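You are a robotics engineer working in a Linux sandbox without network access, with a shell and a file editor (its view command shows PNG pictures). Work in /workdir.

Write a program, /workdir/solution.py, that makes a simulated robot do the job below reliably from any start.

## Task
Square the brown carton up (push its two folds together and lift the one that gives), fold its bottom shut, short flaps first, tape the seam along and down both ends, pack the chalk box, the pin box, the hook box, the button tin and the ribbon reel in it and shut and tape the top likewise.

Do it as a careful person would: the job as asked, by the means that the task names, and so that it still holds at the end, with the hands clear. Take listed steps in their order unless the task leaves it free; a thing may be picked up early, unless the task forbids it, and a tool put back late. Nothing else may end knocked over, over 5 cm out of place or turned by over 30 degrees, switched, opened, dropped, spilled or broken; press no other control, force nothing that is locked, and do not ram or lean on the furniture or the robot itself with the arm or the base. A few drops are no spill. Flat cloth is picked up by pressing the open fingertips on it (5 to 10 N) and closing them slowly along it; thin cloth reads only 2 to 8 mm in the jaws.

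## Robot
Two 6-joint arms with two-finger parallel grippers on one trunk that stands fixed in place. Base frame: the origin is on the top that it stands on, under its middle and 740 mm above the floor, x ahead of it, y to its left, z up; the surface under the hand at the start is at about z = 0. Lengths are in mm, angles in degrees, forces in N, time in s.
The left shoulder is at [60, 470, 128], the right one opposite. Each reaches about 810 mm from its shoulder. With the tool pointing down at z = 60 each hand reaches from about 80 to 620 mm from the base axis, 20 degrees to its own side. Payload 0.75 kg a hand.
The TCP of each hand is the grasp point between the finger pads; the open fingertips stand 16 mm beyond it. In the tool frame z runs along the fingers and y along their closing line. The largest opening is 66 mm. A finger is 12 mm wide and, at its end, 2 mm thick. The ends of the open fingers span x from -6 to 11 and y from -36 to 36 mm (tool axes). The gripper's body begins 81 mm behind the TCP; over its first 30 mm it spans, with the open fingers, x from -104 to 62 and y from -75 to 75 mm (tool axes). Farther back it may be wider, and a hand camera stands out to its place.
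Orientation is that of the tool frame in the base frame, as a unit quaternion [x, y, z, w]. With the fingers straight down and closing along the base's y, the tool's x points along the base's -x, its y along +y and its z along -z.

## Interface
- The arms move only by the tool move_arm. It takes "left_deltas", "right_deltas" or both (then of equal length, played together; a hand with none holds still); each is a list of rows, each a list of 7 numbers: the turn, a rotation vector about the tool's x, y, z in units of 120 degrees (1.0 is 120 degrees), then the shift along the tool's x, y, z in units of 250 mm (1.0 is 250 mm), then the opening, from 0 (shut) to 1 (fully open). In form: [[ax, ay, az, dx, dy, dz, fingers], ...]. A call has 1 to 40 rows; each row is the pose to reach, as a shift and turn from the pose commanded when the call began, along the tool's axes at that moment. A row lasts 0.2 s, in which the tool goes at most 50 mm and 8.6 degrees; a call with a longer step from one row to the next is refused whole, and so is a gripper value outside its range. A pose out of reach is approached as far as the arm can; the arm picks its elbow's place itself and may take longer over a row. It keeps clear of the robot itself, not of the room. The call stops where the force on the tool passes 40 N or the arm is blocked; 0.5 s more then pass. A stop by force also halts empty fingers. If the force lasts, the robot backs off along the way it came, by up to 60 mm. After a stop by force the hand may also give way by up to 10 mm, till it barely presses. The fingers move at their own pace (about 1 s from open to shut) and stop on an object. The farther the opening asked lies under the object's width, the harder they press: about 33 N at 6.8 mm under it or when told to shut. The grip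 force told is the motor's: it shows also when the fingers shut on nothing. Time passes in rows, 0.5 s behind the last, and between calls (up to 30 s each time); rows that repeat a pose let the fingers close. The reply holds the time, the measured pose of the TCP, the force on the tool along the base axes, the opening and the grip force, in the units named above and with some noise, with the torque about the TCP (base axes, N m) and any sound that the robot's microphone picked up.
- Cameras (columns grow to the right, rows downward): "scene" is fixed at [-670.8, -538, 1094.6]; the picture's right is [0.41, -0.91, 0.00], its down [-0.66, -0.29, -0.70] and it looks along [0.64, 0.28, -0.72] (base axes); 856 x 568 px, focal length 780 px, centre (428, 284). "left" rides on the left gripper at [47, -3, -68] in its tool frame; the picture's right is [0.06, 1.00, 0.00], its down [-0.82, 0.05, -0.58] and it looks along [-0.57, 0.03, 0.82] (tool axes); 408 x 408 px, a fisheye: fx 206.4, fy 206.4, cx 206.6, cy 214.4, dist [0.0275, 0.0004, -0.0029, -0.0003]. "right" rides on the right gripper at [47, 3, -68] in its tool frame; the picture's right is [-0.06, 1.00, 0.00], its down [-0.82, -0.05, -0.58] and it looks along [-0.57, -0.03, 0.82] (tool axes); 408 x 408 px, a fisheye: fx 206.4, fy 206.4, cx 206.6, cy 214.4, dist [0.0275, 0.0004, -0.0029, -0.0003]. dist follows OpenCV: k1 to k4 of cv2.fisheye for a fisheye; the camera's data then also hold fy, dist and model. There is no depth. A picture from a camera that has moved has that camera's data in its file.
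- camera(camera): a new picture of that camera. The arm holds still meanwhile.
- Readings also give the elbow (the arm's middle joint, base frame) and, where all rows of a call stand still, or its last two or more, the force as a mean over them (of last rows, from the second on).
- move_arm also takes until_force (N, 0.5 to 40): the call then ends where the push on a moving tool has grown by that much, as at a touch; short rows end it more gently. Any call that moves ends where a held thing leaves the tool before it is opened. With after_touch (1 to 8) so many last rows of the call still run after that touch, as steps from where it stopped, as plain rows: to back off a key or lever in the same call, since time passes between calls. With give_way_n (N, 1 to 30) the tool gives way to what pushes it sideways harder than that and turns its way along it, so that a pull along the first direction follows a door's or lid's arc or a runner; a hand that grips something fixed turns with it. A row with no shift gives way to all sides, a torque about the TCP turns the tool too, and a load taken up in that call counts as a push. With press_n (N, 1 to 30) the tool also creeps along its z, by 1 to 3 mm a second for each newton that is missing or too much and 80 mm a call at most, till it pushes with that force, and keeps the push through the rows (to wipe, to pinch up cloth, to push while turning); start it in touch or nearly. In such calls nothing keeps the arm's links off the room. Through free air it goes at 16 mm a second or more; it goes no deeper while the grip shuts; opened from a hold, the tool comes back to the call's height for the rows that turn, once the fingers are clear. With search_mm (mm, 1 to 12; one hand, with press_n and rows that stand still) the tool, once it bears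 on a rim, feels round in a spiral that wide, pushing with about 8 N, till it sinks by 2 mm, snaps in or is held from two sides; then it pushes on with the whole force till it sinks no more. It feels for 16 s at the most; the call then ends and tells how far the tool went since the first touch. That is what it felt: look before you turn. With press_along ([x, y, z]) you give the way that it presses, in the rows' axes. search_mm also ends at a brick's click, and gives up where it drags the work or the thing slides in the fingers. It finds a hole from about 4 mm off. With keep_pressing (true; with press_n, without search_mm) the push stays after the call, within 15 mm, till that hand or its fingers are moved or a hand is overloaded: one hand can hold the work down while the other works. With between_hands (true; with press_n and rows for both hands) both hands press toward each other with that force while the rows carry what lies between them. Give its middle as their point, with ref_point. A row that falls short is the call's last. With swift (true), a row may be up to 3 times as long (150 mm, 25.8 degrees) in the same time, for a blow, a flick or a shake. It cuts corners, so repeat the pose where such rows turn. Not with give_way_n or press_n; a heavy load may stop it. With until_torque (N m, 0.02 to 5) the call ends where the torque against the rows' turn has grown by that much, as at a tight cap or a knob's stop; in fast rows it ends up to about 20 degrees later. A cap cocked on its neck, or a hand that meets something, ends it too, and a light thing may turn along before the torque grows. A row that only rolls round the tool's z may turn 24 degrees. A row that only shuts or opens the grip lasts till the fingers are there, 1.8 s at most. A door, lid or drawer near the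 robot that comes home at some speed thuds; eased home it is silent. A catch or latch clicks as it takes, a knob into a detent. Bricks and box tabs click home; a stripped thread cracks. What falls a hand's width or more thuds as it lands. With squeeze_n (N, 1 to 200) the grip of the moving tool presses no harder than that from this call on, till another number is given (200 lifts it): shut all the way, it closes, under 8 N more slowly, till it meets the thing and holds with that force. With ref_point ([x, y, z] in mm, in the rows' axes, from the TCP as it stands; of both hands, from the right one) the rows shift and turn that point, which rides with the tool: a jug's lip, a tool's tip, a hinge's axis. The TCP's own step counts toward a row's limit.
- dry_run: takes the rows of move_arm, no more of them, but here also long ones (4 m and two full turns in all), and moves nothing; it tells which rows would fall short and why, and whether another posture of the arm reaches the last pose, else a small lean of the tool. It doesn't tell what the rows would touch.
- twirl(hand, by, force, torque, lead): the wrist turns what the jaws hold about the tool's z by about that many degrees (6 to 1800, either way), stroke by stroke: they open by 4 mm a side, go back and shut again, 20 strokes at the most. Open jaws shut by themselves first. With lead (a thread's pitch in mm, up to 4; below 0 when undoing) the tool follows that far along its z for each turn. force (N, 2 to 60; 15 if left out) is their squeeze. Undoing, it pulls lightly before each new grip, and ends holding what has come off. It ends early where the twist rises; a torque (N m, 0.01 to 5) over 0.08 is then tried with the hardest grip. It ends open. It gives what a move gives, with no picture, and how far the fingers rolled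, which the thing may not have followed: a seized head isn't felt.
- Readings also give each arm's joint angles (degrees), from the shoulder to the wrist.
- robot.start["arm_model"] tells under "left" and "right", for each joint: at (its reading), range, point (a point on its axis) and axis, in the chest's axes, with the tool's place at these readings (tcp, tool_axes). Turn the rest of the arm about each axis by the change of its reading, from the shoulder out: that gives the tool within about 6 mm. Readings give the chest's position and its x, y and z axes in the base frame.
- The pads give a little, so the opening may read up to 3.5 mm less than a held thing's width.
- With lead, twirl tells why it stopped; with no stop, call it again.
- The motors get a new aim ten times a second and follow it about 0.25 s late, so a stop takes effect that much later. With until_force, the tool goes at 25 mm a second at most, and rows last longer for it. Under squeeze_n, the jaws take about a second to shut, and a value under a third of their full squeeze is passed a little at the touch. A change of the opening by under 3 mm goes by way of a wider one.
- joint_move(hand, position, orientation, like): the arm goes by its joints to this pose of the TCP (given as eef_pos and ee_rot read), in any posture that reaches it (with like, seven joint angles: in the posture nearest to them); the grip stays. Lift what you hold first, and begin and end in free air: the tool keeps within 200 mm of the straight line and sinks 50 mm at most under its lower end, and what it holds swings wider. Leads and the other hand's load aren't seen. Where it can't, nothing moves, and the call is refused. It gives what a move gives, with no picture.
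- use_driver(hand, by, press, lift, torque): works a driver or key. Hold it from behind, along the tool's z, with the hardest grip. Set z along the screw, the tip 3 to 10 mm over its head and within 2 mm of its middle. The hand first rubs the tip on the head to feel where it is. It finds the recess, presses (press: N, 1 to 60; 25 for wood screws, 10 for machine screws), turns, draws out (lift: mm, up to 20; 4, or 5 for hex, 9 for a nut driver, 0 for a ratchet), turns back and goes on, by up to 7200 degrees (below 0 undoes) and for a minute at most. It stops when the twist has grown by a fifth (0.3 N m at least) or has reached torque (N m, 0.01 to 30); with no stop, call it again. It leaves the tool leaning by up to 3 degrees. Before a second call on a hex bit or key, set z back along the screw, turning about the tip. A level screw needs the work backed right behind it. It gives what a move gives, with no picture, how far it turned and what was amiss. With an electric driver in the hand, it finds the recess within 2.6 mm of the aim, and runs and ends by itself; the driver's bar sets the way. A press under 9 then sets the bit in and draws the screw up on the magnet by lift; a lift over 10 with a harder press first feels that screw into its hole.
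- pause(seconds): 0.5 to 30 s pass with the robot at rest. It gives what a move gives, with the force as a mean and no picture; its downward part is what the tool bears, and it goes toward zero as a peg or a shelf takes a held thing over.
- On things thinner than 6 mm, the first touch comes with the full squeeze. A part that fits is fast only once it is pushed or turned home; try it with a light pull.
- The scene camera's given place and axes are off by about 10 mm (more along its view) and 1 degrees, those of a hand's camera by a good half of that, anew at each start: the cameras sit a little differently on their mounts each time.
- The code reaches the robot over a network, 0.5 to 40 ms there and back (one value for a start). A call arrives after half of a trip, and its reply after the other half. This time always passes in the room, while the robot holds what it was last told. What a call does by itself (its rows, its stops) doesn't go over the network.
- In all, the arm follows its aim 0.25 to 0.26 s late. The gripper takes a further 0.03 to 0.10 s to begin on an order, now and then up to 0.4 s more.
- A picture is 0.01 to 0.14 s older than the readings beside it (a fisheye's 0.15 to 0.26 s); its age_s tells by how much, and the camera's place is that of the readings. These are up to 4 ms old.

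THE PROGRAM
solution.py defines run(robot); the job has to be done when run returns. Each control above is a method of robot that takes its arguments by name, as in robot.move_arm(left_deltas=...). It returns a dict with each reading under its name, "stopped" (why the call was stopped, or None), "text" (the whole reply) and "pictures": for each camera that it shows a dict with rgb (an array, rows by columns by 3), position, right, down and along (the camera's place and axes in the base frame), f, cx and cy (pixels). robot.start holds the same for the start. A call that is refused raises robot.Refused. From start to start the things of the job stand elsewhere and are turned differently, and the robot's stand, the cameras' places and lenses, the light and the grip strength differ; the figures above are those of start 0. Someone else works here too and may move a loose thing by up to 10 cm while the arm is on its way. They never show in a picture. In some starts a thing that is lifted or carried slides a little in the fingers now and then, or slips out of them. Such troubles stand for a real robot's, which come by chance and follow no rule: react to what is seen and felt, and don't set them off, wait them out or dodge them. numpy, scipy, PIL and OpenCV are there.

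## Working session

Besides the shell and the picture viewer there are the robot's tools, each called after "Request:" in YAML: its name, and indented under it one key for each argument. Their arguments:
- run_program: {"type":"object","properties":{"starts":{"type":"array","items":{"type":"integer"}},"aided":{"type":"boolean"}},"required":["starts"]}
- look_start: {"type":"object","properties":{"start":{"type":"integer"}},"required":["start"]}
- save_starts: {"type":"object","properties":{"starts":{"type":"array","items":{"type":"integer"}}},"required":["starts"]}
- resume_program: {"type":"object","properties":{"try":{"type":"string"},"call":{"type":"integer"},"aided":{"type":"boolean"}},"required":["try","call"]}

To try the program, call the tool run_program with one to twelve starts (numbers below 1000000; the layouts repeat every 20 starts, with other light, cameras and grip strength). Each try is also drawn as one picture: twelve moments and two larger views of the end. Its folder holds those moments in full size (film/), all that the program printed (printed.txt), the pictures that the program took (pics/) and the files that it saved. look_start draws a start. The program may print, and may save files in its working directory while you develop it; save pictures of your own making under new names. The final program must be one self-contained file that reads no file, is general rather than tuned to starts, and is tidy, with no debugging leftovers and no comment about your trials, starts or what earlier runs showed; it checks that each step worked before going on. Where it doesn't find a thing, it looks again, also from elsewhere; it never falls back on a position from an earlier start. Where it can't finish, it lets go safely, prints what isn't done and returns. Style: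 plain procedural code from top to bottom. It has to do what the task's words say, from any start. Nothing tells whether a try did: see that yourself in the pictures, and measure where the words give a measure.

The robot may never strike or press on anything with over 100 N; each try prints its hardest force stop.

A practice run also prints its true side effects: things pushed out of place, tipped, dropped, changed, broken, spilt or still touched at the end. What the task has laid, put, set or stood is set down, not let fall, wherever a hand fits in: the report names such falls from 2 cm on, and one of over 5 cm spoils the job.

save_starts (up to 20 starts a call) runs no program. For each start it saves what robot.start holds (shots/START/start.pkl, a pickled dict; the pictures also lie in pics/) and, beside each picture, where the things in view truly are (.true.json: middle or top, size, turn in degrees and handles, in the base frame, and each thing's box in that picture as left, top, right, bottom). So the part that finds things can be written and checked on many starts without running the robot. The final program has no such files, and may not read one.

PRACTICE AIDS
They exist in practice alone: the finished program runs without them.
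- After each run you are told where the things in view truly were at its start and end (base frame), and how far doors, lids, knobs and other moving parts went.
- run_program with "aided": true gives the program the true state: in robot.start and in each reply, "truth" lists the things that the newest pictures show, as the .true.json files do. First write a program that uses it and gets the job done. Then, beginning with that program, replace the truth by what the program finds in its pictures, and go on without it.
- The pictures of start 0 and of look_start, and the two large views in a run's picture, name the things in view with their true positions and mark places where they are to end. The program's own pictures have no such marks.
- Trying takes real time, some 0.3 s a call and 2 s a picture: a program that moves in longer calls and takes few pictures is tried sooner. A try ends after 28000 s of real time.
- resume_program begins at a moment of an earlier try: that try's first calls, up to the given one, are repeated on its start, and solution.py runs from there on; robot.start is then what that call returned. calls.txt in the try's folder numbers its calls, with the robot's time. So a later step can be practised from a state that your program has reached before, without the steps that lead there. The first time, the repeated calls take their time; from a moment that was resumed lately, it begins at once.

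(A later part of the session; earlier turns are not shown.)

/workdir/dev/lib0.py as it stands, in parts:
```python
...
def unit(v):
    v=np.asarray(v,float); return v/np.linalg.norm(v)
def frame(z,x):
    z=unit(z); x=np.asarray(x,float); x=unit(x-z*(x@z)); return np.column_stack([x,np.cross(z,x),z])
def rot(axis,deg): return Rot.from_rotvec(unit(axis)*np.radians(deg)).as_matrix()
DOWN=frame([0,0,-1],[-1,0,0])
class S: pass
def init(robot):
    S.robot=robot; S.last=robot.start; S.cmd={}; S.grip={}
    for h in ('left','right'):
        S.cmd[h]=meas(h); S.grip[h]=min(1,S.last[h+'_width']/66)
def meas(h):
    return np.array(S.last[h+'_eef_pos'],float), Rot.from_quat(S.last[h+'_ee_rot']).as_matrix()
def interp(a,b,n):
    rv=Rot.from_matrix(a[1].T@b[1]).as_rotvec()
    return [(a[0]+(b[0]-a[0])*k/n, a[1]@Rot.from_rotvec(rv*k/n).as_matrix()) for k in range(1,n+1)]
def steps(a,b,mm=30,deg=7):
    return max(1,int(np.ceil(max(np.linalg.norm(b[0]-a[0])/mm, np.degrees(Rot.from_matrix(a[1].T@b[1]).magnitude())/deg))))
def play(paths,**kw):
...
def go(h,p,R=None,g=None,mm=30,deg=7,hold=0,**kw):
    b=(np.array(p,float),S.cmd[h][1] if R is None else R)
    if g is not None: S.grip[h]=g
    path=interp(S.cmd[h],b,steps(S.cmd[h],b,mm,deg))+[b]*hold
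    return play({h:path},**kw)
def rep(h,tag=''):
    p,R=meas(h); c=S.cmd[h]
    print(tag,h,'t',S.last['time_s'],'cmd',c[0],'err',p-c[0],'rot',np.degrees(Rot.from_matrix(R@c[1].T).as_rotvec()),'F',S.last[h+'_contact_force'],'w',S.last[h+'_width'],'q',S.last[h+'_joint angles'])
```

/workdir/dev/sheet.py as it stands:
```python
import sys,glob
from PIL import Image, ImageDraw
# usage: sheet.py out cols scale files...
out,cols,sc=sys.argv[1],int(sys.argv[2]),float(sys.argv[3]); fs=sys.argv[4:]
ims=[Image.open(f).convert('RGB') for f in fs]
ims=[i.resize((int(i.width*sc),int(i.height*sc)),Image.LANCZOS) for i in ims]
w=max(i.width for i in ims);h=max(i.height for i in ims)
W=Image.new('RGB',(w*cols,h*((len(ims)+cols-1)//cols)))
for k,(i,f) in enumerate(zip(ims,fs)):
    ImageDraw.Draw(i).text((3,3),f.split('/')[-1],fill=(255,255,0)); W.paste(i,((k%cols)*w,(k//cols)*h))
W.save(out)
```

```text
truly, parts that move: brown carton front top flap turns from 90 (shut) to 0 (open) degrees: 0 at the start, 0 to 0 on the way, 0 at the end; brown carton left top flap turns from 90 (shut) to 0 (open) degrees: 0 at the start, 0 to 0 on the way, 0 at the end; brown carton back top flap turns from 90 (shut) to 0 (open) degrees: 0 at the start, 0 to 0 on the way, 0 at the end; brown carton left wall turns from 90 (shut) to 0 (open) degrees: 2 at the start, 2 to 2 on the way, 2 at the end; brown carton back wall turns from 90 (shut) to 0 (open) degrees: 178 at the start, 178 to 178 on the way, 178 at the end; brown carton back bottom flap turns from 90 (shut) to 0 (open) degrees: 0 at the start, 0 to 0 on the way, 0 at the end; brown carton right top flap turns from 90 (shut) to 0 (open) degrees: -0 at the start, -0 to -0 on the way, -0 at the end

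start 12: the program ran to its end; ended at 5 s after 6 calls; force stops 0; side effects: none; picture: runs/005_start12/film.png
truly, at the start (base frame, mm): brown carton middle [135.0, -227.0, 2.0], turned -98.0 degrees; chalk box middle [272.0, 204.0, 26.0], turned -102.0 degrees; brown carton inside top [96.0, -221.0, 79.0], turned -98.0 degrees; pin box middle [150.0, 39.0, 23.0], turned -95.0 degrees; hook box middle [164.0, 138.0, 25.0], turned -99.0 degrees; button tin middle [246.0, 20.0, 26.0], turned -98.0 degrees; ribbon reel middle [261.0, 110.0, 26.0], turned -108.0 degrees; carton leaflet middle [484.0, -352.0, 133.0], turned -79.0 degrees; trimmings board middle [212.0, 119.0, 6.0], turned -98.0 degrees; brown carton back top flap middle [196.0, -387.0, 11.0], turned to 0.0 degrees (shut 90.0, open 0.0); brown carton front top flap middle [218.0, -239.0, 2.0], turned to 0.0 degrees (shut 90.0, open 0.0); brown carton left top flap middle [219.0, -203.0, 8.0], turned to 0.0 degrees (shut 90.0, open 0.0); brown carton back wall middle [113.0, -375.0, 11.0], turned to 178.0 degrees (shut 90.0, open 0.0); brown carton left wall middle [140.0, -192.0, 8.0], turned to 2.0 degrees (shut 90.0, open 0.0); brown carton left bottom flap middle [61.0, -180.0, 8.0], turned to 0.0 degrees (shut 90.0, open 0.0); brown carton back bottom flap middle [30.0, -363.0, 11.0], turned to 0.0 degrees (shut 90.0, open 0.0)
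truly, at the end (base frame, mm): brown carton middle [135.0, -227.0, 2.0], turned -98.0 degrees; chalk box middle [272.0, 204.0, 26.0], turned -102.0 degrees; brown carton inside top [96.0, -221.0, 79.0], turned -98.0 degrees; pin box middle [150.0, 39.0, 23.0], turned -95.0 degrees; hook box middle [164.0, 138.0, 25.0], turned -99.0 degrees; button tin middle [246.0, 20.0, 26.0], turned -98.0 degrees; ribbon reel middle [261.0, 110.0, 26.0], turned -108.0 degrees; red tape gun middle [129.0, -664.0, 29.0], turned -1.0 degrees; trimmings board middle [212.0, 119.0, 6.0], turned -98.0 degrees; brown carton right top flap middle [187.0, -421.0, 4.0], turned to -0.0 degrees (shut 90.0, open 0.0); brown carton back top flap middle [196.0, -387.0, 11.0], turned to 0.0 degrees (shut 90.0, open 0.0); purple shorts middle [465.0, 284.0, 22.0]; brown carton back wall middle [113.0, -375.0, 11.0], turned to 178.0 degrees (shut 90.0, open 0.0); brown carton left top flap middle [219.0, -203.0, 8.0], turned to 0.0 degrees (shut 90.0, open 0.0); brown carton left wall middle [140.0, -192.0, 8.0], turned to 2.0 degrees (shut 90.0, open 0.0); brown carton back bottom flap middle [30.0, -363.0, 11.0], turned to 0.0 degrees (shut 90.0, open 0.0)
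truly, parts that move: brown carton back top flap turns from 90 (shut) to 0 (open) degrees: 0 at the start, 0 to 0 on the way, 0 at the end; brown carton front top flap turns from 90 (shut) to 0 (open) degrees: 0 at the start, 0 to 0 on the way, 0 at the end; brown carton left top flap turns from 90 (shut) to 0 (open) degrees: 0 at the start, 0 to 0 on the way, 0 at the end; brown carton back wall turns from 90 (shut) to 0 (open) degrees: 178 at the start, 178 to 178 on the way, 178 at the end; brown carton left wall turns from 90 (shut) to 0 (open) degrees: 2 at the start, 2 to 2 on the way, 2 at the end; brown carton left bottom flap turns from 90 (shut) to 0 (open) degrees: 0 at the start, 0 to 0 on the way, 0 at the end; brown carton back bottom flap turns from 90 (shut) to 0 (open) degrees: 0 at the start, 0 to 0 on the way, 0 at the end; brown carton right top flap turns from 90 (shut) to 0 (open) degrees: -0 at the start, -0 to -0 on the way, -0 at the end

start 13: the program ran to its end; ended at 5 s after 6 calls; force stops 0; side effects: none; picture: runs/005_start13/film.png
truly, at the start (base frame, mm): brown carton middle [185.0, -290.0, 2.0], turned -106.0 degrees; chalk box middle [320.0, -1.0, 26.0], turned -176.0 degrees; brown carton inside top [147.0, -279.0, 79.0], turned -106.0 degrees; pin box middle [129.0, 73.0, 23.0], turned -169.0 degrees; hook box middle [228.0, 86.0, 25.0], turned -173.0 degrees; button tin middle [136.0, -25.0, 26.0], turned -173.0 degrees; ribbon reel middle [227.0, -15.0, 26.0], turned 177.0 degrees; trimmings board middle [223.0, 35.0, 6.0], turned -173.0 degrees; brown carton left wall middle [195.0, -256.0, 8.0], turned to 2.0 degrees (shut 90.0, open 0.0); brown carton back top flap middle [225.0, -457.0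, 11.0], turned to 0.0 degrees (shut 90.0, open 0.0); brown carton left top flap middle [272.0, -278.0, 8.0], turned to 0.0 degrees (shut 90.0, open 0.0); brown carton left bottom flap middle [118.0, -234.0, 8.0], turned to 0.0 degrees (shut 90.0, open 0.0); brown carton front top flap middle [266.0, -312.0, 2.0], turned to 0.0 degrees (shut 90.0, open 0.0); carton leaflet middle [507.0, -350.0, 133.0], turned -72.0 degrees; brown carton back wall middle [144.0, -434.0, 11.0], turned to 178.0 degrees (shut 90.0, open 0.0); brown carton front bottom flap middle [104.0, -267.0, 2.0], turned to 0.0 degrees (shut 90.0, open 0.0)
truly, at the end (base frame, mm): chalk box middle [320.0, -1.0, 26.0], turned -176.0 degrees; brown carton inside top [147.0, -279.0, 79.0], turned -106.0 degrees; pin box middle [129.0, 73.0, 23.0], turned -169.0 degrees; hook box middle [228.0, 86.0, 25.0], turned -173.0 degrees; button tin middle [136.0, -25.0, 26.0], turned -173.0 degrees; ribbon reel middle [227.0, -15.0, 26.0], turned 177.0 degrees; red tape gun middle [133.0, -635.0, 29.0], turned 6.0 degrees; trimmings board middle [223.0, 35.0, 6.0], turned -173.0 degrees; brown carton back top flap middle [225.0, -457.0, 11.0], turned to 0.0 degrees (shut 90.0, open 0.0); brown carton back wall middle [144.0, -434.0, 11.0], turned to 178.0 degrees (shut 90.0, open 0.0); brown carton back bottom flap middle [63.0, -411.0, 11.0], turned to 0.0 degrees (shut 90.0, open 0.0); purple shorts middle [464.0, 284.0, 22.0]; brown carton front top flap middle [266.0, -312.0, 2.0], turned to 0.0 degrees (shut 90.0, open 0.0)
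truly, parts that move: brown carton left wall turns from 90 (shut) to 0 (open) degrees: 2 at the start, 2 to 2 on the way, 2 at the end; brown carton back top flap turns from 90 (shut) to 0 (open) degrees: 0 at the start, 0 to 0 on the way, 0 at the end; brown carton left top flap turns from 90 (shut) to 0 (open) degrees: 0 at the start, 0 to 0 on the way, 0 at the end; brown carton left bottom flap turns from 90 (shut) to 0 (open) degrees: 0 at the start, 0 to 0 on the way, 0 at the end; brown carton front top flap turns from 90 (shut) to 0 (open) degrees: 0 at the start, 0 to 0 on the way, 0 at the end; brown carton back wall turns from 90 (shut) to 0 (open) degrees: 178 at the start, 178 to 178 on the way, 178 at the end; brown carton front bottom flap turns from 90 (shut) to 0 (open) degrees: 0 at the start, 0 to 0 on the way, 0 at the end; brown carton back bottom flap turns from 90 (shut) to 0 (open) degrees: 0 at the start, 0 to 0 on the way, 0 at the end

start 14: the program ran to its end; ended at 5 s after 6 calls; force stops 0; side effects: none; picture: runs/005_start14/film.png
truly, at the start (base frame, mm): brown carton middle [151.0, -281.0, 2.0], turned -82.0 degrees; chalk box middle [163.0, 37.0, 26.0], turned 12.0 degrees; brown carton inside top [111.0, -287.0, 79.0], turned -82.0 degrees; pin box middle [362.0, -9.0, 23.0], turned 19.0 degrees; hook box middle [266.0, -36.0, 25.0], turned 15.0 degrees; button tin middle [342.0, 87.0, 26.0], turned 16.0 degrees; ribbon reel middle [252.0, 64.0, 26.0], turned 6.0 degrees; trimmings board middle [264.0, 16.0, 6.0], turned 16.0 degrees; carton leaflet middle [458.0, -360.0, 133.0], turned -95.0 degrees; brown carton left top flap middle [225.0, -235.0, 8.0], turned to 0.0 degrees (shut 90.0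, open 0.0); brown carton back top flap middle [254.0, -418.0, 11.0], turned to 0.0 degrees (shut 90.0, open 0.0); brown carton front top flap middle [234.0, -269.0, 2.0], turned to 0.0 degrees (shut 90.0, open 0.0); brown carton left wall middle [146.0, -246.0, 8.0], turned to 2.0 degrees (shut 90.0, open 0.0); brown carton back wall middle [171.0, -429.0, 11.0], turned to 178.0 degrees (shut 90.0, open 0.0); purple shorts middle [464.0, 284.0, 22.0]; green t-shirt middle [633.0, 4.0, 29.0]
truly, at the end (base frame, mm): brown carton middle [151.0, -281.0, 2.0], turned -82.0 degrees; chalk box middle [163.0, 37.0, 26.0], turned 12.0 degrees; brown carton inside top [111.0, -287.0, 79.0], turned -82.0 degrees; pin box middle [362.0, -9.0, 23.0], turned 19.0 degrees; hook box middle [266.0, -36.0, 25.0], turned 15.0 degrees; button tin middle [342.0, 87.0, 26.0], turned 16.0 degrees; ribbon reel middle [252.0, 64.0, 26.0], turned 6.0 degrees; red tape gun middle [161.0, -650.0, 29.0], turned -2.0 degrees; trimmings board middle [264.0, 16.0, 6.0], turned 16.0 degrees; brown carton back wall middle [171.0, -429.0, 11.0], turned to 178.0 degrees (shut 90.0, open 0.0); brown carton back top flap middle [254.0, -418.0, 11.0], turned to 0.0 degrees (shut 90.0, open 0.0); brown carton back bottom flap middle [88.0, -441.0, 11.0], turned to 0.0 degrees (shut 90.0, open 0.0); purple shorts middle [464.0, 284.0, 22.0]; carton leaflet middle [458.0, -360.0, 133.0], turned -95.0 degrees; brown carton left top flap middle [225.0, -235.0, 8.0], turned to 0.0 degrees (shut 90.0, open 0.0)
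truly, parts that move: brown carton left top flap turns from 90 (shut) to 0 (open) degrees: 0 at the start, 0 to 0 on the way, 0 at the end; brown carton back top flap turns from 90 (shut) to 0 (open) degrees: 0 at the start, 0 to 0 on the way, 0 at the end; brown carton front top flap turns from 90 (shut) to 0 (open) degrees: 0 at the start, 0 to 0 on the way, 0 at the end; brown carton left wall turns from 90 (shut) to 0 (open) degrees: 2 at the start, 2 to 2 on the way, 2 at the end; brown carton back wall turns from 90 (shut) to 0 (open) degrees: 178 at the start, 178 to 178 on the way, 178 at the end; brown carton back bottom flap turns from 90 (shut) to 0 (open) degrees: 0 at the start, 0 to 0 on the way, 0 at the end; brown carton front bottom flap turns from 90 (shut) to 0 (open) degrees: 0 at the start, 0 to 0 on the way, 0 at the end

start 16: the program ran to its end; ended at 5 s after 6 calls; force stops 0; side effects: none; picture: runs/005_start16/film.png
truly, at the start (base frame, mm): brown carton middle [251.0, -348.0, 2.0], turned -138.0 degrees; chalk box middle [324.0, 156.0, 26.0], turned -86.0 degrees; brown carton inside top [224.0, -319.0, 79.0], turned -138.0 degrees; pin box middle [250.0, -36.0, 23.0], turned -79.0 degrees; hook box middle [237.0, 63.0, 25.0], turned -83.0 degrees; button tin middle [348.0, -29.0, 26.0], turned -82.0 degrees; ribbon reel middle [338.0, 63.0, 26.0], turned -92.0 degrees; trimmings board middle [288.0, 58.0, 6.0], turned -82.0 degrees; brown carton left top flap middle [330.0, -384.0, 8.0], turned to 0.0 degrees (shut 90.0, open 0.0); brown carton left wall middle [277.0, -325.0, 8.0], turned to 2.0 degrees (shut 90.0, open 0.0); carton leaflet middle [506.0, -325.0, 133.0], turned -89.0 degrees;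 brown carton front top flap middle [307.0, -411.0, 2.0], turned to 0.0 degrees (shut 90.0, open 0.0); brown carton left bottom flap middle [223.0, -266.0, 8.0], turned to 0.0 degrees (shut 90.0, open 0.0); brown carton front bottom flap middle [195.0, -286.0, 2.0], turned to 0.0 degrees (shut 90.0, open 0.0); brown carton back top flap middle [195.0, -511.0, 11.0], turned to 0.0 degrees (shut 90.0, open 0.0); brown carton back wall middle [139.0, -449.0, 11.0], turned to 178.0 degrees (shut 90.0, open 0.0)
truly, at the end (base frame, mm): chalk box middle [324.0, 156.0, 26.0], turned -86.0 degrees; brown carton inside top [224.0, -319.0, 79.0], turned -138.0 degrees; pin box middle [250.0, -36.0, 23.0], turned -79.0 degrees; hook box middle [237.0, 63.0, 25.0], turned -83.0 degrees; button tin middle [348.0, -29.0, 26.0], turned -82.0 degrees; ribbon reel middle [338.0, 63.0, 26.0], turned -92.0 degrees; red tape gun middle [178.0, -679.0, 29.0], turned -8.0 degrees; trimmings board middle [288.0, 58.0, 6.0], turned -82.0 degrees; brown carton right top flap middle [166.0, -532.0, 4.0], turned to -0.0 degrees (shut 90.0, open 0.0); brown carton back top flap middle [195.0, -511.0, 11.0], turned to 0.0 degrees (shut 90.0, open 0.0); brown carton back wall middle [139.0, -449.0, 11.0], turned to 178.0 degrees (shut 90.0, open 0.0); brown carton front top flap middle [307.0, -411.0, 2.0], turned to 0.0 degrees (shut 90.0, open 0.0); brown carton back bottom flap middle [83.0, -386.0, 11.0], turned to 0.0 degrees (shut 90.0, open 0.0); purple shorts middle [465.0, 284.0, 22.0]; brown carton left top flap middle [330.0, -384.0, 8.0], turned to 0.0 degrees (shut 90.0, open 0.0); brown carton left wall middle [277.0, -325.0, 8.0], turned to 2.0 degrees (shut 90.0, open 0.0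)
truly, parts that move: brown carton left top flap turns from 90 (shut) to 0 (open) degrees: 0 at the start, 0 to 0 on the way, 0 at the end; brown carton left wall turns from 90 (shut) to 0 (open) degrees: 2 at the start, 2 to 2 on the way, 2 at the end; brown carton front top flap turns from 90 (shut) to 0 (open) degrees: 0 at the start, 0 to 0 on the way, 0 at the end; brown carton left bottom flap turns from 90 (shut) to 0 (open) degrees: 0 at the start, 0 to 0 on the way, 0 at the end; brown carton front bottom flap turns from 90 (shut) to 0 (open) degrees: 0 at the start, 0 to 0 on the way, 0 at the end; brown carton back top flap turns from 90 (shut) to 0 (open) degrees: 0 at the start, 0 to 0 on the way, 0 at the end; brown carton back wall turns from 90 (shut) to 0 (open) degrees: 178 at the start, 178 to 178 on the way, 178 at the end; brown carton back bottom flap turns from 90 (shut) to 0 (open) degrees: 0 at the start, 0 to 0 on the way, 0 at the end

start 18: the program ran to its end; ended at 5 s after 6 calls; force stops 0; side effects: none; picture: runs/005_start18/film.png
truly, at the start (base frame, mm): brown carton middle [186.0, -181.0, 2.0], turned -107.0 degrees; chalk box middle [356.0, 6.0, 26.0], turned 175.0 degrees; brown carton inside top [148.0, -169.0, 79.0], turned -107.0 degrees; pin box middle [178.0, 109.0, 23.0], turned -178.0 degrees; hook box middle [278.0, 107.0, 25.0], turned 178.0 degrees; button tin middle [170.0, 12.0, 26.0], turned 178.0 degrees; ribbon reel middle [262.0, 7.0, 26.0], turned 168.0 degrees; carton leaflet middle [502.0, -334.0, 133.0], turned -93.0 degrees; trimmings board middle [265.0, 57.0, 6.0], turned 178.0 degrees; brown carton back top flap middle [223.0, -349.0, 11.0], turned to 0.0 degrees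 (shut 90.0, open 0.0); purple shorts middle [465.0, 284.0, 22.0]; brown carton left top flap middle [273.0, -170.0, 8.0], turned to 0.0 degrees (shut 90.0, open 0.0); brown carton front top flap middle [266.0, -205.0, 2.0], turned to 0.0 degrees (shut 90.0, open 0.0); brown carton left wall middle [196.0, -147.0, 8.0], turned to 2.0 degrees (shut 90.0, open 0.0); green t-shirt middle [633.0, 4.0, 29.0]; brown carton back wall middle [143.0, -324.0, 11.0], turned to 178.0 degrees (shut 90.0, open 0.0)
truly, at the end (base frame, mm): brown carton middle [186.0, -181.0, 2.0], turned -107.0 degrees; chalk box middle [356.0, 6.0, 26.0], turned 175.0 degrees; brown carton inside top [148.0, -169.0, 79.0], turned -107.0 degrees; pin box middle [178.0, 109.0, 23.0], turned -178.0 degrees; hook box middle [278.0, 107.0, 25.0], turned 178.0 degrees; button tin middle [170.0, 12.0, 26.0], turned 178.0 degrees; ribbon reel middle [262.0, 7.0, 26.0], turned 168.0 degrees; red tape gun middle [178.0, -632.0, 29.0], turned 12.0 degrees; trimmings board middle [265.0, 57.0, 6.0], turned 178.0 degrees; brown carton left wall middle [196.0, -147.0, 8.0], turned to 2.0 degrees (shut 90.0, open 0.0); brown carton left bottom flap middle [120.0, -124.0, 8.0], turned to 0.0 degrees (shut 90.0, open 0.0); brown carton right top flap middle [209.0, -381.0, 4.0], turned to -0.0 degrees (shut 90.0, open 0.0); purple shorts middle [465.0, 284.0, 22.0]; brown carton left top flap middle [273.0, -170.0, 8.0], turned to 0.0 degrees (shut 90.0, open 0.0); brown carton back top flap middle [223.0, -349.0, 11.0], turned to 0.0 degrees (shut 90.0, open 0.0); brown carton front bottom flap middle [106.0, -157.0, 2.0], turned to 0.0 degrees (shut 90.0, open 0.0)
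truly, parts that move: brown carton back top flap turns from 90 (shut) to 0 (open) degrees: 0 at the start, 0 to 0 on the way, 0 at the end; brown carton left top flap turns from 90 (shut) to 0 (open) degrees: 0 at the start, 0 to 0 on the way, 0 at the end; brown carton front top flap turns from 90 (shut) to 0 (open) degrees: 0 at the start, 0 to 0 on the way, 0 at the end; brown carton left wall turns from 90 (shut) to 0 (open) degrees: 2 at the start, 2 to 2 on the way, 2 at the end; brown carton back wall turns from 90 (shut) to 0 (open) degrees: 178 at the start, 178 to 178 on the way, 178 at the end; brown carton back bottom flap turns from 90 (shut) to 0 (open) degrees: 0 at the start, 0 to 0 on the way, 0 at the end; brown carton left bottom flap turns from 90 (shut) to 0 (open) degrees: 0 at the start, 0 to 0 on the way, 0 at the end; brown carton front bottom flap turns from 90 (shut) to 0 (open) degrees: 0 at the start, 0 to 0 on the way, 0 at the end
```

```bash
cd /workdir; ls runs runs/*start1/
```

```text
runs:
002_start1
003_start0
004_start0
005_start1
005_start10
005_start11
005_start12
005_start13
005_start14
005_start16
005_start18
005_start4
005_start7
005_start8
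005_start9

runs/002_start1/:
pics

runs/005_start1/:
calls.txt
film
film.png
log.pkl
pics
printed.txt
solution.py
```

```bash
cd /workdir
cat > dev/lay.py <<'E'
import json,pickle,os,numpy as np,cv2
def truth(s):
    T={}
    for c in ['scene','right','left']:
        for t in json.load(open(f'/workdir/shots/{s}/pics/000_{c}.true.json'))['things']: T[t['name']]=t
    f=f'/workdir/runs/005_start{s}/log.pkl'
    if os.path.exists(f):
        for e in pickle.load(open(f,'rb')):
            for t in e['truth']: T[t['name']]=t
    return T
def R2(d): a=np.radians(d); return np.array([[np.cos(a),-np.sin(a)],[np.sin(a),np.cos(a)]])
def rect(c,sz,yaw): return np.array(c[:2])+(np.array([[1,1],[1,-1],[-1,-1],[-1,1]])*np.array(sz[:2])/2)@R2(yaw).T
if __name__=='__main__':
    W=np.full((4*330,5*400,3),255,np.uint8)
    for s in range(20):
        T=truth(s); ox,oy=(s%5)*400,(s//5)*330
        P=lambda p:(np.atleast_2d(p)[:,::-1]*-0.33+[ox+130,oy+240]).astype(np.int32)
        poly=lambda p,c:cv2.polylines(W,[P(p)],True,c,1,cv2.LINE_AA)
        for g in range(-700,400,100): poly(np.array([[-100,g],[600,g]]),(225,225,225))
        for g in range(-100,700,100): poly(np.array([[g,-700],[g,300]]),(225,225,225))
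        for n,t in T.items():
            if 'size' in t and 'centre' in t and n!='brown carton': poly(rect(t['centre'],t['size'],t['yaw']),(0,0,200) if 'gun' in n else (0,0,0))
        if 'trimmings board' not in T:
            b=T['button tin']; c=np.array(b['centre'][:2])+R2(b['yaw'])@[-92,-48]; poly(rect(c,[300,200],b['yaw']),(0,0,0))
        t=T['brown carton inside']; c=np.array(t['top'][:2])+R2(t['yaw'])@[75,40]
        poly(rect(c,[370,240],t['yaw']),(0,100,200))
        for p,r in (([0,0],45),([60,-470],70)): cv2.circle(W,tuple(P(np.array(p))[0]),int(r*.33),(200,0,0))
        cv2.putText(W,str(s),(ox+10,oy+30),0,0.8,(0,0,0))
    cv2.imwrite('dev/a.png',W)
    T=truth(4); print(T['trimmings board'],T['brown carton'],T['red tape gun'])
    for n,t in truth(1).items():
        if 'brown' in n: print({k:v for k,v in t.items() if k not in('moves','shut_open','box')})
E
python3 dev/lay.py
```

```text
{'name': 'trimmings board', 'centre': [229.0, 104.0, 6.0], 'size': [270.0, 200.0, 12.0], 'yaw': 80.0, 'tilt': 0, 'foot_top_z': [0.0, 12.0]} {'name': 'brown carton', 'centre': [188.0, -310.0, 2.0], 'size': [220.0, 91.0, 4.0], 'yaw': -82.0, 'tilt': 0, 'foot_top_z': [0.0, 4.0]} {'name': 'red tape gun', 'centre': [153.0, -637.0, 29.0], 'size': [307.0, 125.0, 58.0], 'yaw': -17.0, 'tilt': 0, 'foot_top_z': [0.0, 58.0], 'handles': [[59.0, -625.0, 29.0]]}
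{'name': 'brown carton inside', 'top': [103.0, -241.0, 79.0], 'size': [208.0, 138.0], 'yaw': -78.0}
{'name': 'brown carton back top flap', 'centre': [255.0, -363.0, 11.0], 'handles': [[284.0, -356.0, 11.0]], 'axis': [-0.21, 0.98, 0.0], 'pivot': [218.0, -370.0, 11.0], 'now': 0.0}
{'name': 'brown carton back wall', 'centre': [173.0, -380.0, 11.0], 'axis': [-0.98, -0.21, 0.0], 'pivot': [196.0, -488.0, 9.0], 'now': 178.0}
{'name': 'brown carton front top flap', 'centre': [224.0, -216.0, 2.0], 'handles': [[253.0, -210.0, 2.0]], 'axis': [0.21, -0.98, 0.0], 'pivot': [187.0, -224.0, 2.0], 'now': 0.0}
{'name': 'brown carton left top flap', 'centre': [213.0, -182.0, 8.0], 'handles': [[242.0, -176.0, 8.0]], 'axis': [-0.21, 0.98, -0.03], 'pivot': [176.0, -190.0, 8.0], 'now': 0.0}
{'name': 'brown carton left wall', 'centre': [135.0, -199.0, 8.0], 'axis': [-0.98, -0.21, 0.0], 'pivot': [150.0, -272.0, 9.0], 'now': 2.0}
{'name': 'brown carton back bottom flap', 'centre': [91.0, -397.0, 11.0], 'handles': [[69.0, -438.0, 11.0]], 'axis': [0.21, -0.98, 0.0], 'pivot': [128.0, -389.0, 11.0], 'now': 0.0}
{'name': 'brown carton front bottom flap', 'centre': [60.0, -251.0, 2.0], 'handles': [[24.0, -222.0, 2.0]], 'axis': [-0.21, 0.98, 0.0], 'pivot': [97.0, -243.0, 2.0], 'now': 0.0}
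{'name': 'brown carton left bottom flap', 'centre': [57.0, -215.0, 8.0], 'handles': [[32.0, -245.0, 9.0]], 'axis': [0.21, -0.98, 0.03], 'pivot': [94.0, -207.0, 8.0], 'now': 0.0}
{'name': 'brown carton', 'centre': [142.0, -233.0, 2.0], 'size': [220.0, 91.0, 4.0], 'yaw': -78.0, 'tilt': 0, 'foot_top_z': [0.0, 4.0]}
{'name': 'brown carton right wall', 'centre': [180.0, -414.0, 4.0], 'axis': [-0.98, -0.21, 0.0], 'pivot': [165.0, -341.0, 4.0], 'now': 2.0}
{'name': 'brown carton right top flap', 'centre': [259.0, -398.0, 4.0], 'handles': [[288.0, -392.0, 4.0]], 'axis': [0.21, -0.98, 0.03], 'pivot': [221.0, -406.0, 4.0], 'now': -0.0}
```

View /workdir/dev/a.png

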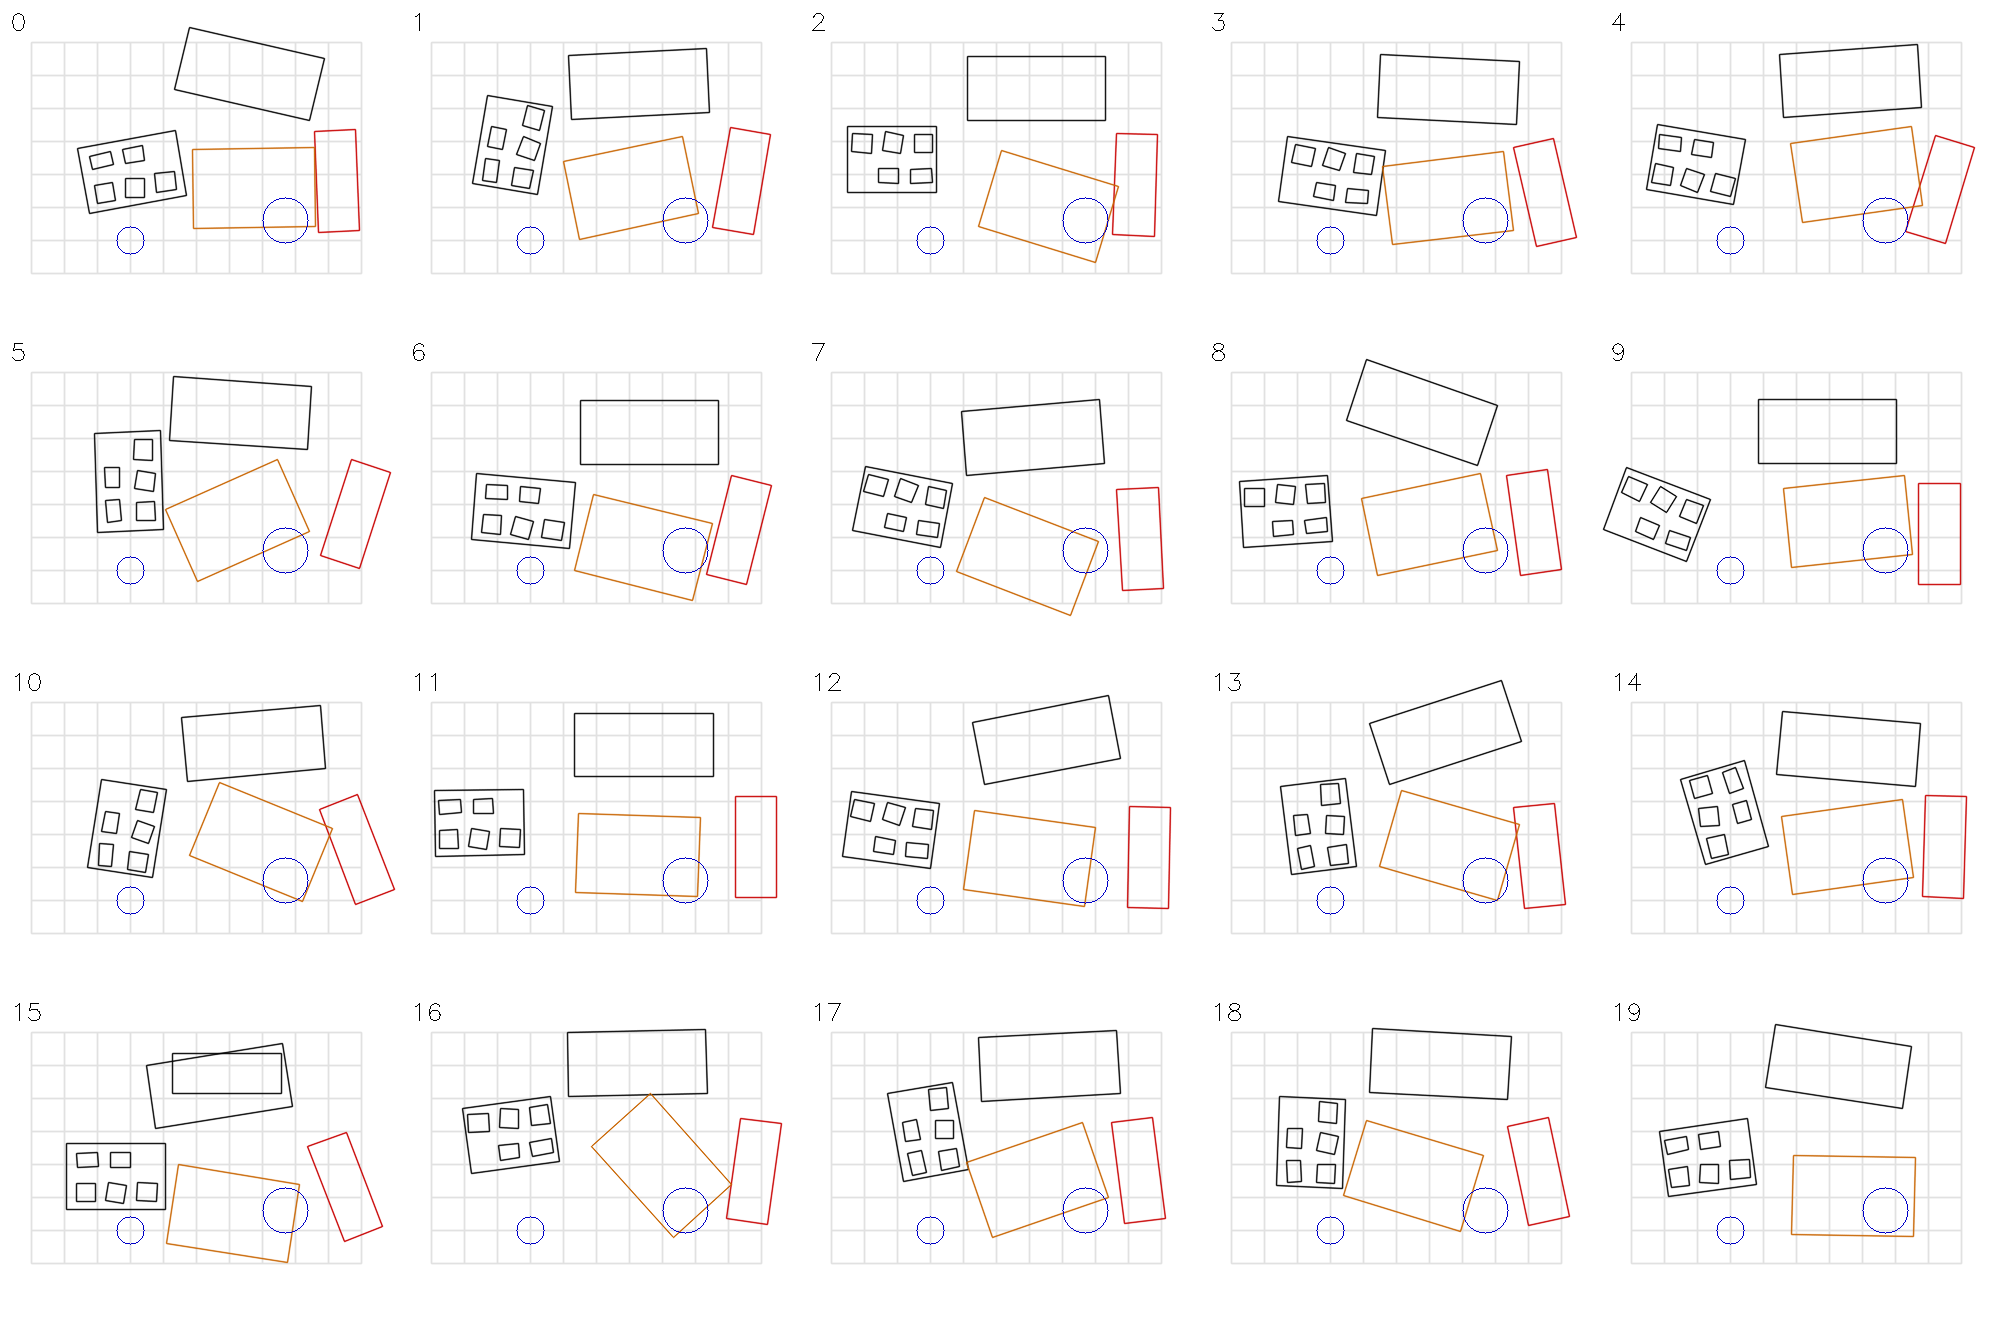

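```bash
cd /workdir; cat >> dev/lib0.py <<'E'
L1=np.hypot(60,300); L2=300.; L3=199.7; A0=np.degrees(np.arctan2(60,300))
LO=np.array([-175,-104,2,-175,-105,-175.]); HI=np.array([175,70,178,175,126,175.])
def shoulder(h): return np.array([60,470 if h=='left' else -470,128.])
def ik(h,p,R,ref=None):
    s=-1 if h=='left' else 1
    w=np.array(p)-R[:,2]*L3-shoulder(h); d=np.linalg.norm(w)
    if d>L1+L2-0.5: return None
    az=np.degrees(np.arctan2(w[1],w[0])); pol=np.degrees(np.arctan2(np.hypot(w[0],w[1]),w[2]))
    a=np.degrees(np.arccos(np.clip((L1*L1+d*d-L2*L2)/(2*L1*d),-1,1))); b=np.degrees(np.arccos(np.clip((L2*L2+d*d-L1*L1)/(2*L2*d),-1,1)))
    q2=pol-a-A0; q4=pol+b-q2
    F=rot([0,0,1],az)@rot([0,1,0],q2+q4)
    M=F.T@R
    out=[]
    for sg in (1,-1):
        q6=sg*np.degrees(np.arccos(np.clip(M[2,2],-1,1)))
        q5=np.degrees(np.arctan2(sg*M[1,2],sg*M[0,2])); q7=np.degrees(np.arctan2(sg*M[2,1],-sg*M[2,0]))
        out.append(np.array([s*az,q2,q4,s*q5,q6,s*q7]))
    if ref is None: return out[0]
    return min(out,key=lambda q:np.abs(q-ref).sum())
LOG=[]
def snap(c):
    r=S.robot.camera(camera=c)
    LOG.append(dict(cam=c,pic=r['pictures'][c],truth=r.get('truth'),read={k:v for k,v in S.last.items() if k not in('pictures','truth','text')}))
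    S.truth={t['name']:t for t in r.get('truth',[])}
    return r['pictures'][c]
def both(a,b,mm=40,deg=8,hold=0,**kw):
    a=(np.array(a[0],float),a[1]); b=(np.array(b[0],float),b[1])
    n=max(steps(S.cmd['left'],a,mm,deg),steps(S.cmd['right'],b,mm,deg))
    return play({'left':interp(S.cmd['left'],a,n)+[a]*hold,'right':interp(S.cmd['right'],b,n)+[b]*hold},**kw)
def tr(): return {t['name']:t for t in S.last.get('truth',[])}
def st(tag=''):
    T=tr(); s=' '.join(f"{n[13:].replace(' flap','').replace('bottom','B').replace('top','T').replace(' ','')}={t['now']:.0f}" for n,t in T.items() if 'now' in t)
    c=T.get('brown carton inside',{}); c2=T.get('brown carton',{})
    print(tag,'|',s,'|',c.get('top'),c.get('yaw'),c2.get('centre'),c2.get('tilt'))
def fr(h):
    p,R=meas(h); return f"{h[0]} {p} e{p-S.cmd[h][0]} F{np.array(S.last[h+'_contact_force'])}"
Z=np.array([0,0,1.])
E
cat > dev/e4.py <<'E'
def run(robot):
    init(robot)
    t=tr()['brown carton inside']; a=np.radians(t['yaw']); u=np.array([np.cos(a),np.sin(a),0]); v=np.cross(Z,u)
    c=np.array(t['top'])*[1,1,0]+v*40
    fl=c-110*u; frr=c+261*u; hinge=c+110*u
    zl=unit(u*np.sin(np.radians(40))-Z*np.cos(np.radians(40))); RL=frame(zl,-u)
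    RR=frame(-Z,u)
    pl=fl-u*15-zl*16; pr=frr+u*20+Z*16
    print(ik('left',pl,RL),ik('right',pr,RR))
    both((pl+Z*150,RL),(pr+Z*150,RR)); rep('left'); rep('right')
    both((pl+Z*25,RL),(pr+Z*25,RR),hold=2); print(fr('left'),fr('right'))
    snap('left'); snap('right')
    go('left',pl-Z*25,mm=5,until_force=4); print(fr('left'))
    go('right',pr-Z*25,mm=5,until_force=4); print(fr('right'))
    zl0=meas('left')[0][2]; zr0=meas('right')[0][2]
    pl[2]=zl0+3; pr[2]=zr0+3
    both((pl,RL),(pr,RR),hold=2); print(fr('left'),fr('right'))
    pl=pl+u*18; pr=pr-u*28
    both((pl,RL),(pr,RR),mm=5,hold=2); print(fr('left'),fr('right')); st()
    snap('left'); snap('right');snap('scene')
    r=np.dot(pr-hinge,u)
    for th0,th1 in ((0,15),(15,30),(30,50),(50,70),(70,90)):
        path=[(hinge+u*r*np.cos(np.radians(th))+Z*(pr[2]+r*np.sin(np.radians(th)))-u*th/90*10-Z*th/90*5,RR) for th in np.linspace(th0,th1,5)[1:]]
        play({'right':path}); print(th1,fr('left'),fr('right')); st()
    snap('scene')
    both((S.cmd['left'][0]-u*30+Z*5,RL),(S.cmd['right'][0]+u*60+Z*40,RR),mm=10); st()
    for k in range(3): S.last=robot.pause(seconds=2); st()
    snap('scene')
E
cat dev/lib0.py dev/e4.py > solution.py
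```

```text
(no output)
```

Request:
run_program:
  starts: [8]
  aided: true

```text
start 8: the program ran to its end; ended at 28 s after 22 calls; force stops 0; side effects: none; picture: runs/006_start8/film.png
truly, at the start (base frame, mm): brown carton middle [122.0, -228.0, 2.0], turned -78.0 degrees; chalk box middle [219.0, 229.0, 26.0], turned -90.0 degrees; brown carton inside top [83.0, -236.0, 79.0], turned -78.0 degrees; pin box middle [134.0, 42.0, 23.0], turned -83.0 degrees; hook box middle [127.0, 142.0, 25.0], turned -87.0 degrees; button tin middle [232.0, 43.0, 26.0], turned -86.0 degrees; ribbon reel middle [228.0, 135.0, 26.0], turned -96.0 degrees; trimmings board middle [178.0, 134.0, 6.0], turned -86.0 degrees; carton leaflet middle [477.0, -279.0, 133.0], turned -109.0 degrees; brown carton left top flap middle [193.0, -177.0, 8.0], turned to 0.0 degrees (shut 90.0, open 0.0); brown carton front top flap middle [204.0, -211.0, 2.0], turned to 0.0 degrees (shut 90.0, open 0.0); brown carton back top flap middle [234.0, -358.0, 11.0], turned to 0.0 degrees (shut 90.0, open 0.0); brown carton left wall middle [115.0, -194.0, 8.0], turned to 2.0 degrees (shut 90.0, open 0.0); brown carton back wall middle [152.0, -375.0, 11.0], turned to 178.0 degrees (shut 90.0, open 0.0); brown carton left bottom flap middle [36.0, -210.0, 8.0], turned to 0.0 degrees (shut 90.0, open 0.0); green t-shirt middle [633.0, 54.0, 29.0]
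truly, at the end (base frame, mm): brown carton middle [122.0, -228.0, 2.0], turned -78.0 degrees; chalk box middle [219.0, 229.0, 26.0], turned -90.0 degrees; brown carton inside top [83.0, -236.0, 79.0], turned -78.0 degrees; pin box middle [134.0, 42.0, 23.0], turned -83.0 degrees; hook box middle [127.0, 142.0, 25.0], turned -87.0 degrees; button tin middle [232.0, 43.0, 26.0], turned -86.0 degrees; ribbon reel middle [228.0, 135.0, 26.0], turned -96.0 degrees; brown carton left wall middle [115.0, -194.0, 8.0], turned to 2.0 degrees (shut 90.0, open 0.0); brown carton left bottom flap middle [36.0, -210.0, 8.0], turned to 0.0 degrees (shut 90.0, open 0.0); brown carton left top flap middle [193.0, -177.0, 8.0], turned to 0.0 degrees (shut 90.0, open 0.0); brown carton front bottom flap middle [40.0, -245.0, 2.0], turned to 0.0 degrees (shut 90.0, open 0.0); brown carton front top flap middle [204.0, -211.0, 2.0], turned to 0.0 degrees (shut 90.0, open 0.0); trimmings board middle [178.0, 134.0, 6.0], turned -86.0 degrees; brown carton back wall middle [152.0, -375.0, 11.0], turned to 178.0 degrees (shut 90.0, open 0.0); brown carton back bottom flap middle [70.0, -392.0, 11.0], turned to 0.0 degrees (shut 90.0, open 0.0); brown carton back top flap middle [234.0, -358.0, 11.0], turned to 0.0 degrees (shut 90.0, open 0.0)
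truly, parts that move: brown carton left top flap turns from 90 (shut) to 0 (open) degrees: 0 at the start, 0 to 0 on the way, 0 at the end; brown carton front top flap turns from 90 (shut) to 0 (open) degrees: 0 at the start, 0 to 0 on the way, 0 at the end; brown carton back top flap turns from 90 (shut) to 0 (open) degrees: 0 at the start, 0 to 0 on the way, 0 at the end; brown carton left wall turns from 90 (shut) to 0 (open) degrees: 2 at the start, 2 to 2 on the way, 2 at the end; brown carton back wall turns from 90 (shut) to 0 (open) degrees: 178 at the start, 178 to 178 on the way, 178 at the end; brown carton left bottom flap turns from 90 (shut) to 0 (open) degrees: 0 at the start, 0 to 0 on the way, 0 at the end; brown carton front bottom flap turns from 90 (shut) to 0 (open) degrees: 0 at the start, 0 to 0 on the way, 0 at the end; brown carton back bottom flap turns from 90 (shut) to 0 (open) degrees: 0 at the start, 0 to 0 on the way, 0 at the end
t [ 0.6 -0.5 -0.1] F [1.5, -0.6, 1.6] w 65.9 q [-14.9, -46.0, 0.0, 138.4, 0.7, 87.3, -116.8]
l [ 93.8 -95.8  74.9] e[-0.2 -0.4 37.6] F[-0.4 -0.7  1. ] r [ 182.  -501.2  105.5] e[ 1.5  1.3 64.5] F[ 0.4 -0.4  1.9]
l [ 95.1 -96.5  24.9] e[ 1.1 -1.1 37.6] F[ 0.8 -0.4 -0.1]
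r [ 181.9 -500.8  104.7] e[  1.4   1.7 113.7] F[0.  0.1 1.2]
l [ 94.9 -91.2  46.7] e[ 0.9  4.2 19.1] F[-0.2 -0.8 -1.2] r [ 178.5 -500.7  214.5] e[ -2.    1.8 106.8] F[-1.5 -0.1 -2.3]
l [  97.2 -110.5   61.4] e[-0.5  2.5 33.8] F[-0.1  3.7  0. ] r [ 175.7 -475.1  217.7] e[  1.    0.1 110. ] F[ 0.7  0.  -0.6]
 | leftwall=2 leftB=0 leftT=0 frontB=0 frontT=0 rightwall=2 backwall=178 rightT=-0 | [83.0, -236.0, 79.0] -78.0 [122.0, -228.0, 2.0] 0
15 l [  97.2 -110.6   61.4] e[-0.5  2.4 33.8] F[-0.7  2.5  0.7] r [ 172.  -470.   251.8] e[ -1.4  -1.2 107.9] F[-1.6  1.1 -1.9]
 | leftwall=2 leftB=0 leftT=0 frontB=0 frontT=0 backwall=178 backB=0 | [83.0, -236.0, 79.0] -78.0 [122.0, -228.0, 2.0] 0
30 l [  97.3 -110.8   61.5] e[-0.4  2.2 33.9] F[-0.2  3.9  0. ] r [ 167.7 -455.8  286.4] e[ -2.4  -2.6 108.9] F[-1.1 -1.2 -1.8]
 | leftwall=2 leftB=0 leftT=0 frontB=0 frontT=0 backwall=178 backB=0 backT=0 | [83.0, -236.0, 79.0] -78.0 [122.0, -228.0, 2.0] 0
50 l [  97.4 -110.9   61.5] e[-0.3  2.1 33.9] F[0.  2.3 0.2] r [ 161.4 -423.   324.2] e[ -1.6  -3.2 109.7] F[-0.6 -0.9 -2.7]
 | leftwall=2 leftB=0 leftT=0 frontB=0 frontT=0 backwall=178 backB=0 backT=0 | [83.0, -236.0, 79.0] -78.0 [122.0, -228.0, 2.0] 0
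70 l [  97.4 -111.    61.5] e[-0.3  2.  33.9] F[-0.4  2.6  0.5] r [ 151.6 -379.2  349.3] e[ -1.9  -3.7 111.1] F[-0.5  0.3 -2.6]
 | leftwall=2 leftB=0 leftT=0 frontB=0 frontT=0 backwall=178 backB=0 backT=0 | [83.0, -236.0, 79.0] -78.0 [122.0, -228.0, 2.0] 0
90 l [  97.6 -111.3   61. ] e[-0.1  1.7 33.4] F[0.3 2.7 0. ] r [ 140.8 -330.5  354.9] e[ -2.1  -5.  109.2] F[ 0.  -0.8 -2.2]
 | leftwall=2 leftB=0 leftT=0 frontB=0 frontT=0 backwall=178 backB=0 backT=0 | [83.0, -236.0, 79.0] -78.0 [122.0, -228.0, 2.0] 0
 | leftwall=2 leftT=0 leftB=0 frontT=0 frontB=0 backwall=178 backT=0 backB=0 | [83.0, -236.0, 79.0] -78.0 [122.0, -228.0, 2.0] 0
 | leftwall=2 leftB=0 leftT=0 frontB=0 frontT=0 backwall=178 backB=0 backT=0 | [83.0, -236.0, 79.0] -78.0 [122.0, -228.0, 2.0] 0
 | leftwall=2 leftB=0 leftT=0 frontB=0 frontT=0 backwall=178 backB=0 backT=0 | [83.0, -236.0, 79.0] -78.0 [122.0, -228.0, 2.0] 0
 | leftwall=2 leftB=0 leftT=0 frontB=0 frontT=0 backwall=178 backB=0 backT=0 | [83.0, -236.0, 79.0] -78.0 [122.0, -228.0, 2.0] 0
```

```bash
cd /workdir; head -5 runs/006_start8/printed.txt | cut -c1-300; cat runs/006_start8/calls.txt | head -12
```

```text
[ 89.   31.1  97.8 -31.7  13.6  39.5] [ -15.1  -29.7  162.2    0.    47.5 -117.1]
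 left t 3.2 cmd [ 94.  -95.4 162.3] err [ 0.3  2.2 -9.2] rot [ 1.  -0.3  0.3] F [0.5, -4.3, -0.5] w 65.9 q [89.2, 18.7, 0.0, 87.7, -13.1, 35.8, 19.3]
 right t 3.2 cmd [ 180.5 -502.5  166. ] err [2.4 2.4 1.3] rot [ 0.6 -0.5 -0.1] F [1.5, -0.6, 1.6] w 65.9 q [-14.9, -46.0, 0.0, 138.4, 0.7, 87.3, -116.8]
l [ 93.8 -95.8  74.9] e[-0.2 -0.4 37.6] F[-0.4 -0.7  1. ] r [ 182.  -501.2  105.5] e[ 1.5  1.3 64.5] F[ 0.4 -0.4  1.9]
l [ 95.1 -96.5  24.9] e[ 1.1 -1.1 37.6] F[ 0.8 -0.4 -0.1]
1 3.2 s move_arm
2 4.3 s move_arm
3 4.4 s camera
4 4.4 s camera
5 7.0 s move_arm
6 7.7 s move_arm
7 9.3 s move_arm
8 11.4 s move_arm
9 11.4 s camera
10 11.5 s camera
11 11.5 s camera
12 12.9 s move_arm
```

```bash
cd /workdir; cat >> dev/lib0.py <<'E'
STD=('time_s','left_eef','left_ee_','left_con','left_ft','left_wid','left_grip','left_joint','left_elb','right_eef','right_ee_','right_con','right_ft','right_wid','right_grip','right_joint','right_elb','chest','left joints','right joints')
def extra(r=None):
    r=r or S.last
    return ' // '.join(l for l in r['text'].split('\n') if not l.startswith(STD))
def dry(h,poses):
    p0,R0=S.cmd[h]
    rows=[[float(v) for v in list(np.degrees(Rot.from_matrix(R0.T@q[1]).as_rotvec())/120)+list(R0.T@(q[0]-p0)/250)+[S.grip[h]]] for q in poses]
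    return S.robot.dry_run(**{h+'_deltas':rows})
E
cat > dev/e5.py <<'E'
def run(robot):
    init(robot)
    RR=frame(-Z,[0.2,-0.98,0])
    go('right',[180,-502,166],RR)
    r=dry('right',[(np.array([180,-502,z]),RR) for z in (140,120,100,80,60,40,20)]); print([k for k in r]); print(r['text'])
    for nm,R in (('x=-y',frame(-Z,[0,-1,0])),('x=+y',frame(-Z,[0,1,0])),('x=-x',DOWN)):
        go('right',[300,-470,200],R)
        r=dry('right',[(np.array([x,-470,20]),R) for x in range(300,100,-10)]); print(nm,r['text'][:330])
    go('right',[180,-502,166],RR)
    go('right',[180,-502,40],RR); print(S.last['stopped'],extra(),fr('right'),S.last['right_joint angles'])
E
cat dev/lib0.py dev/e5.py > solution.py
```

```text
(no output)
```

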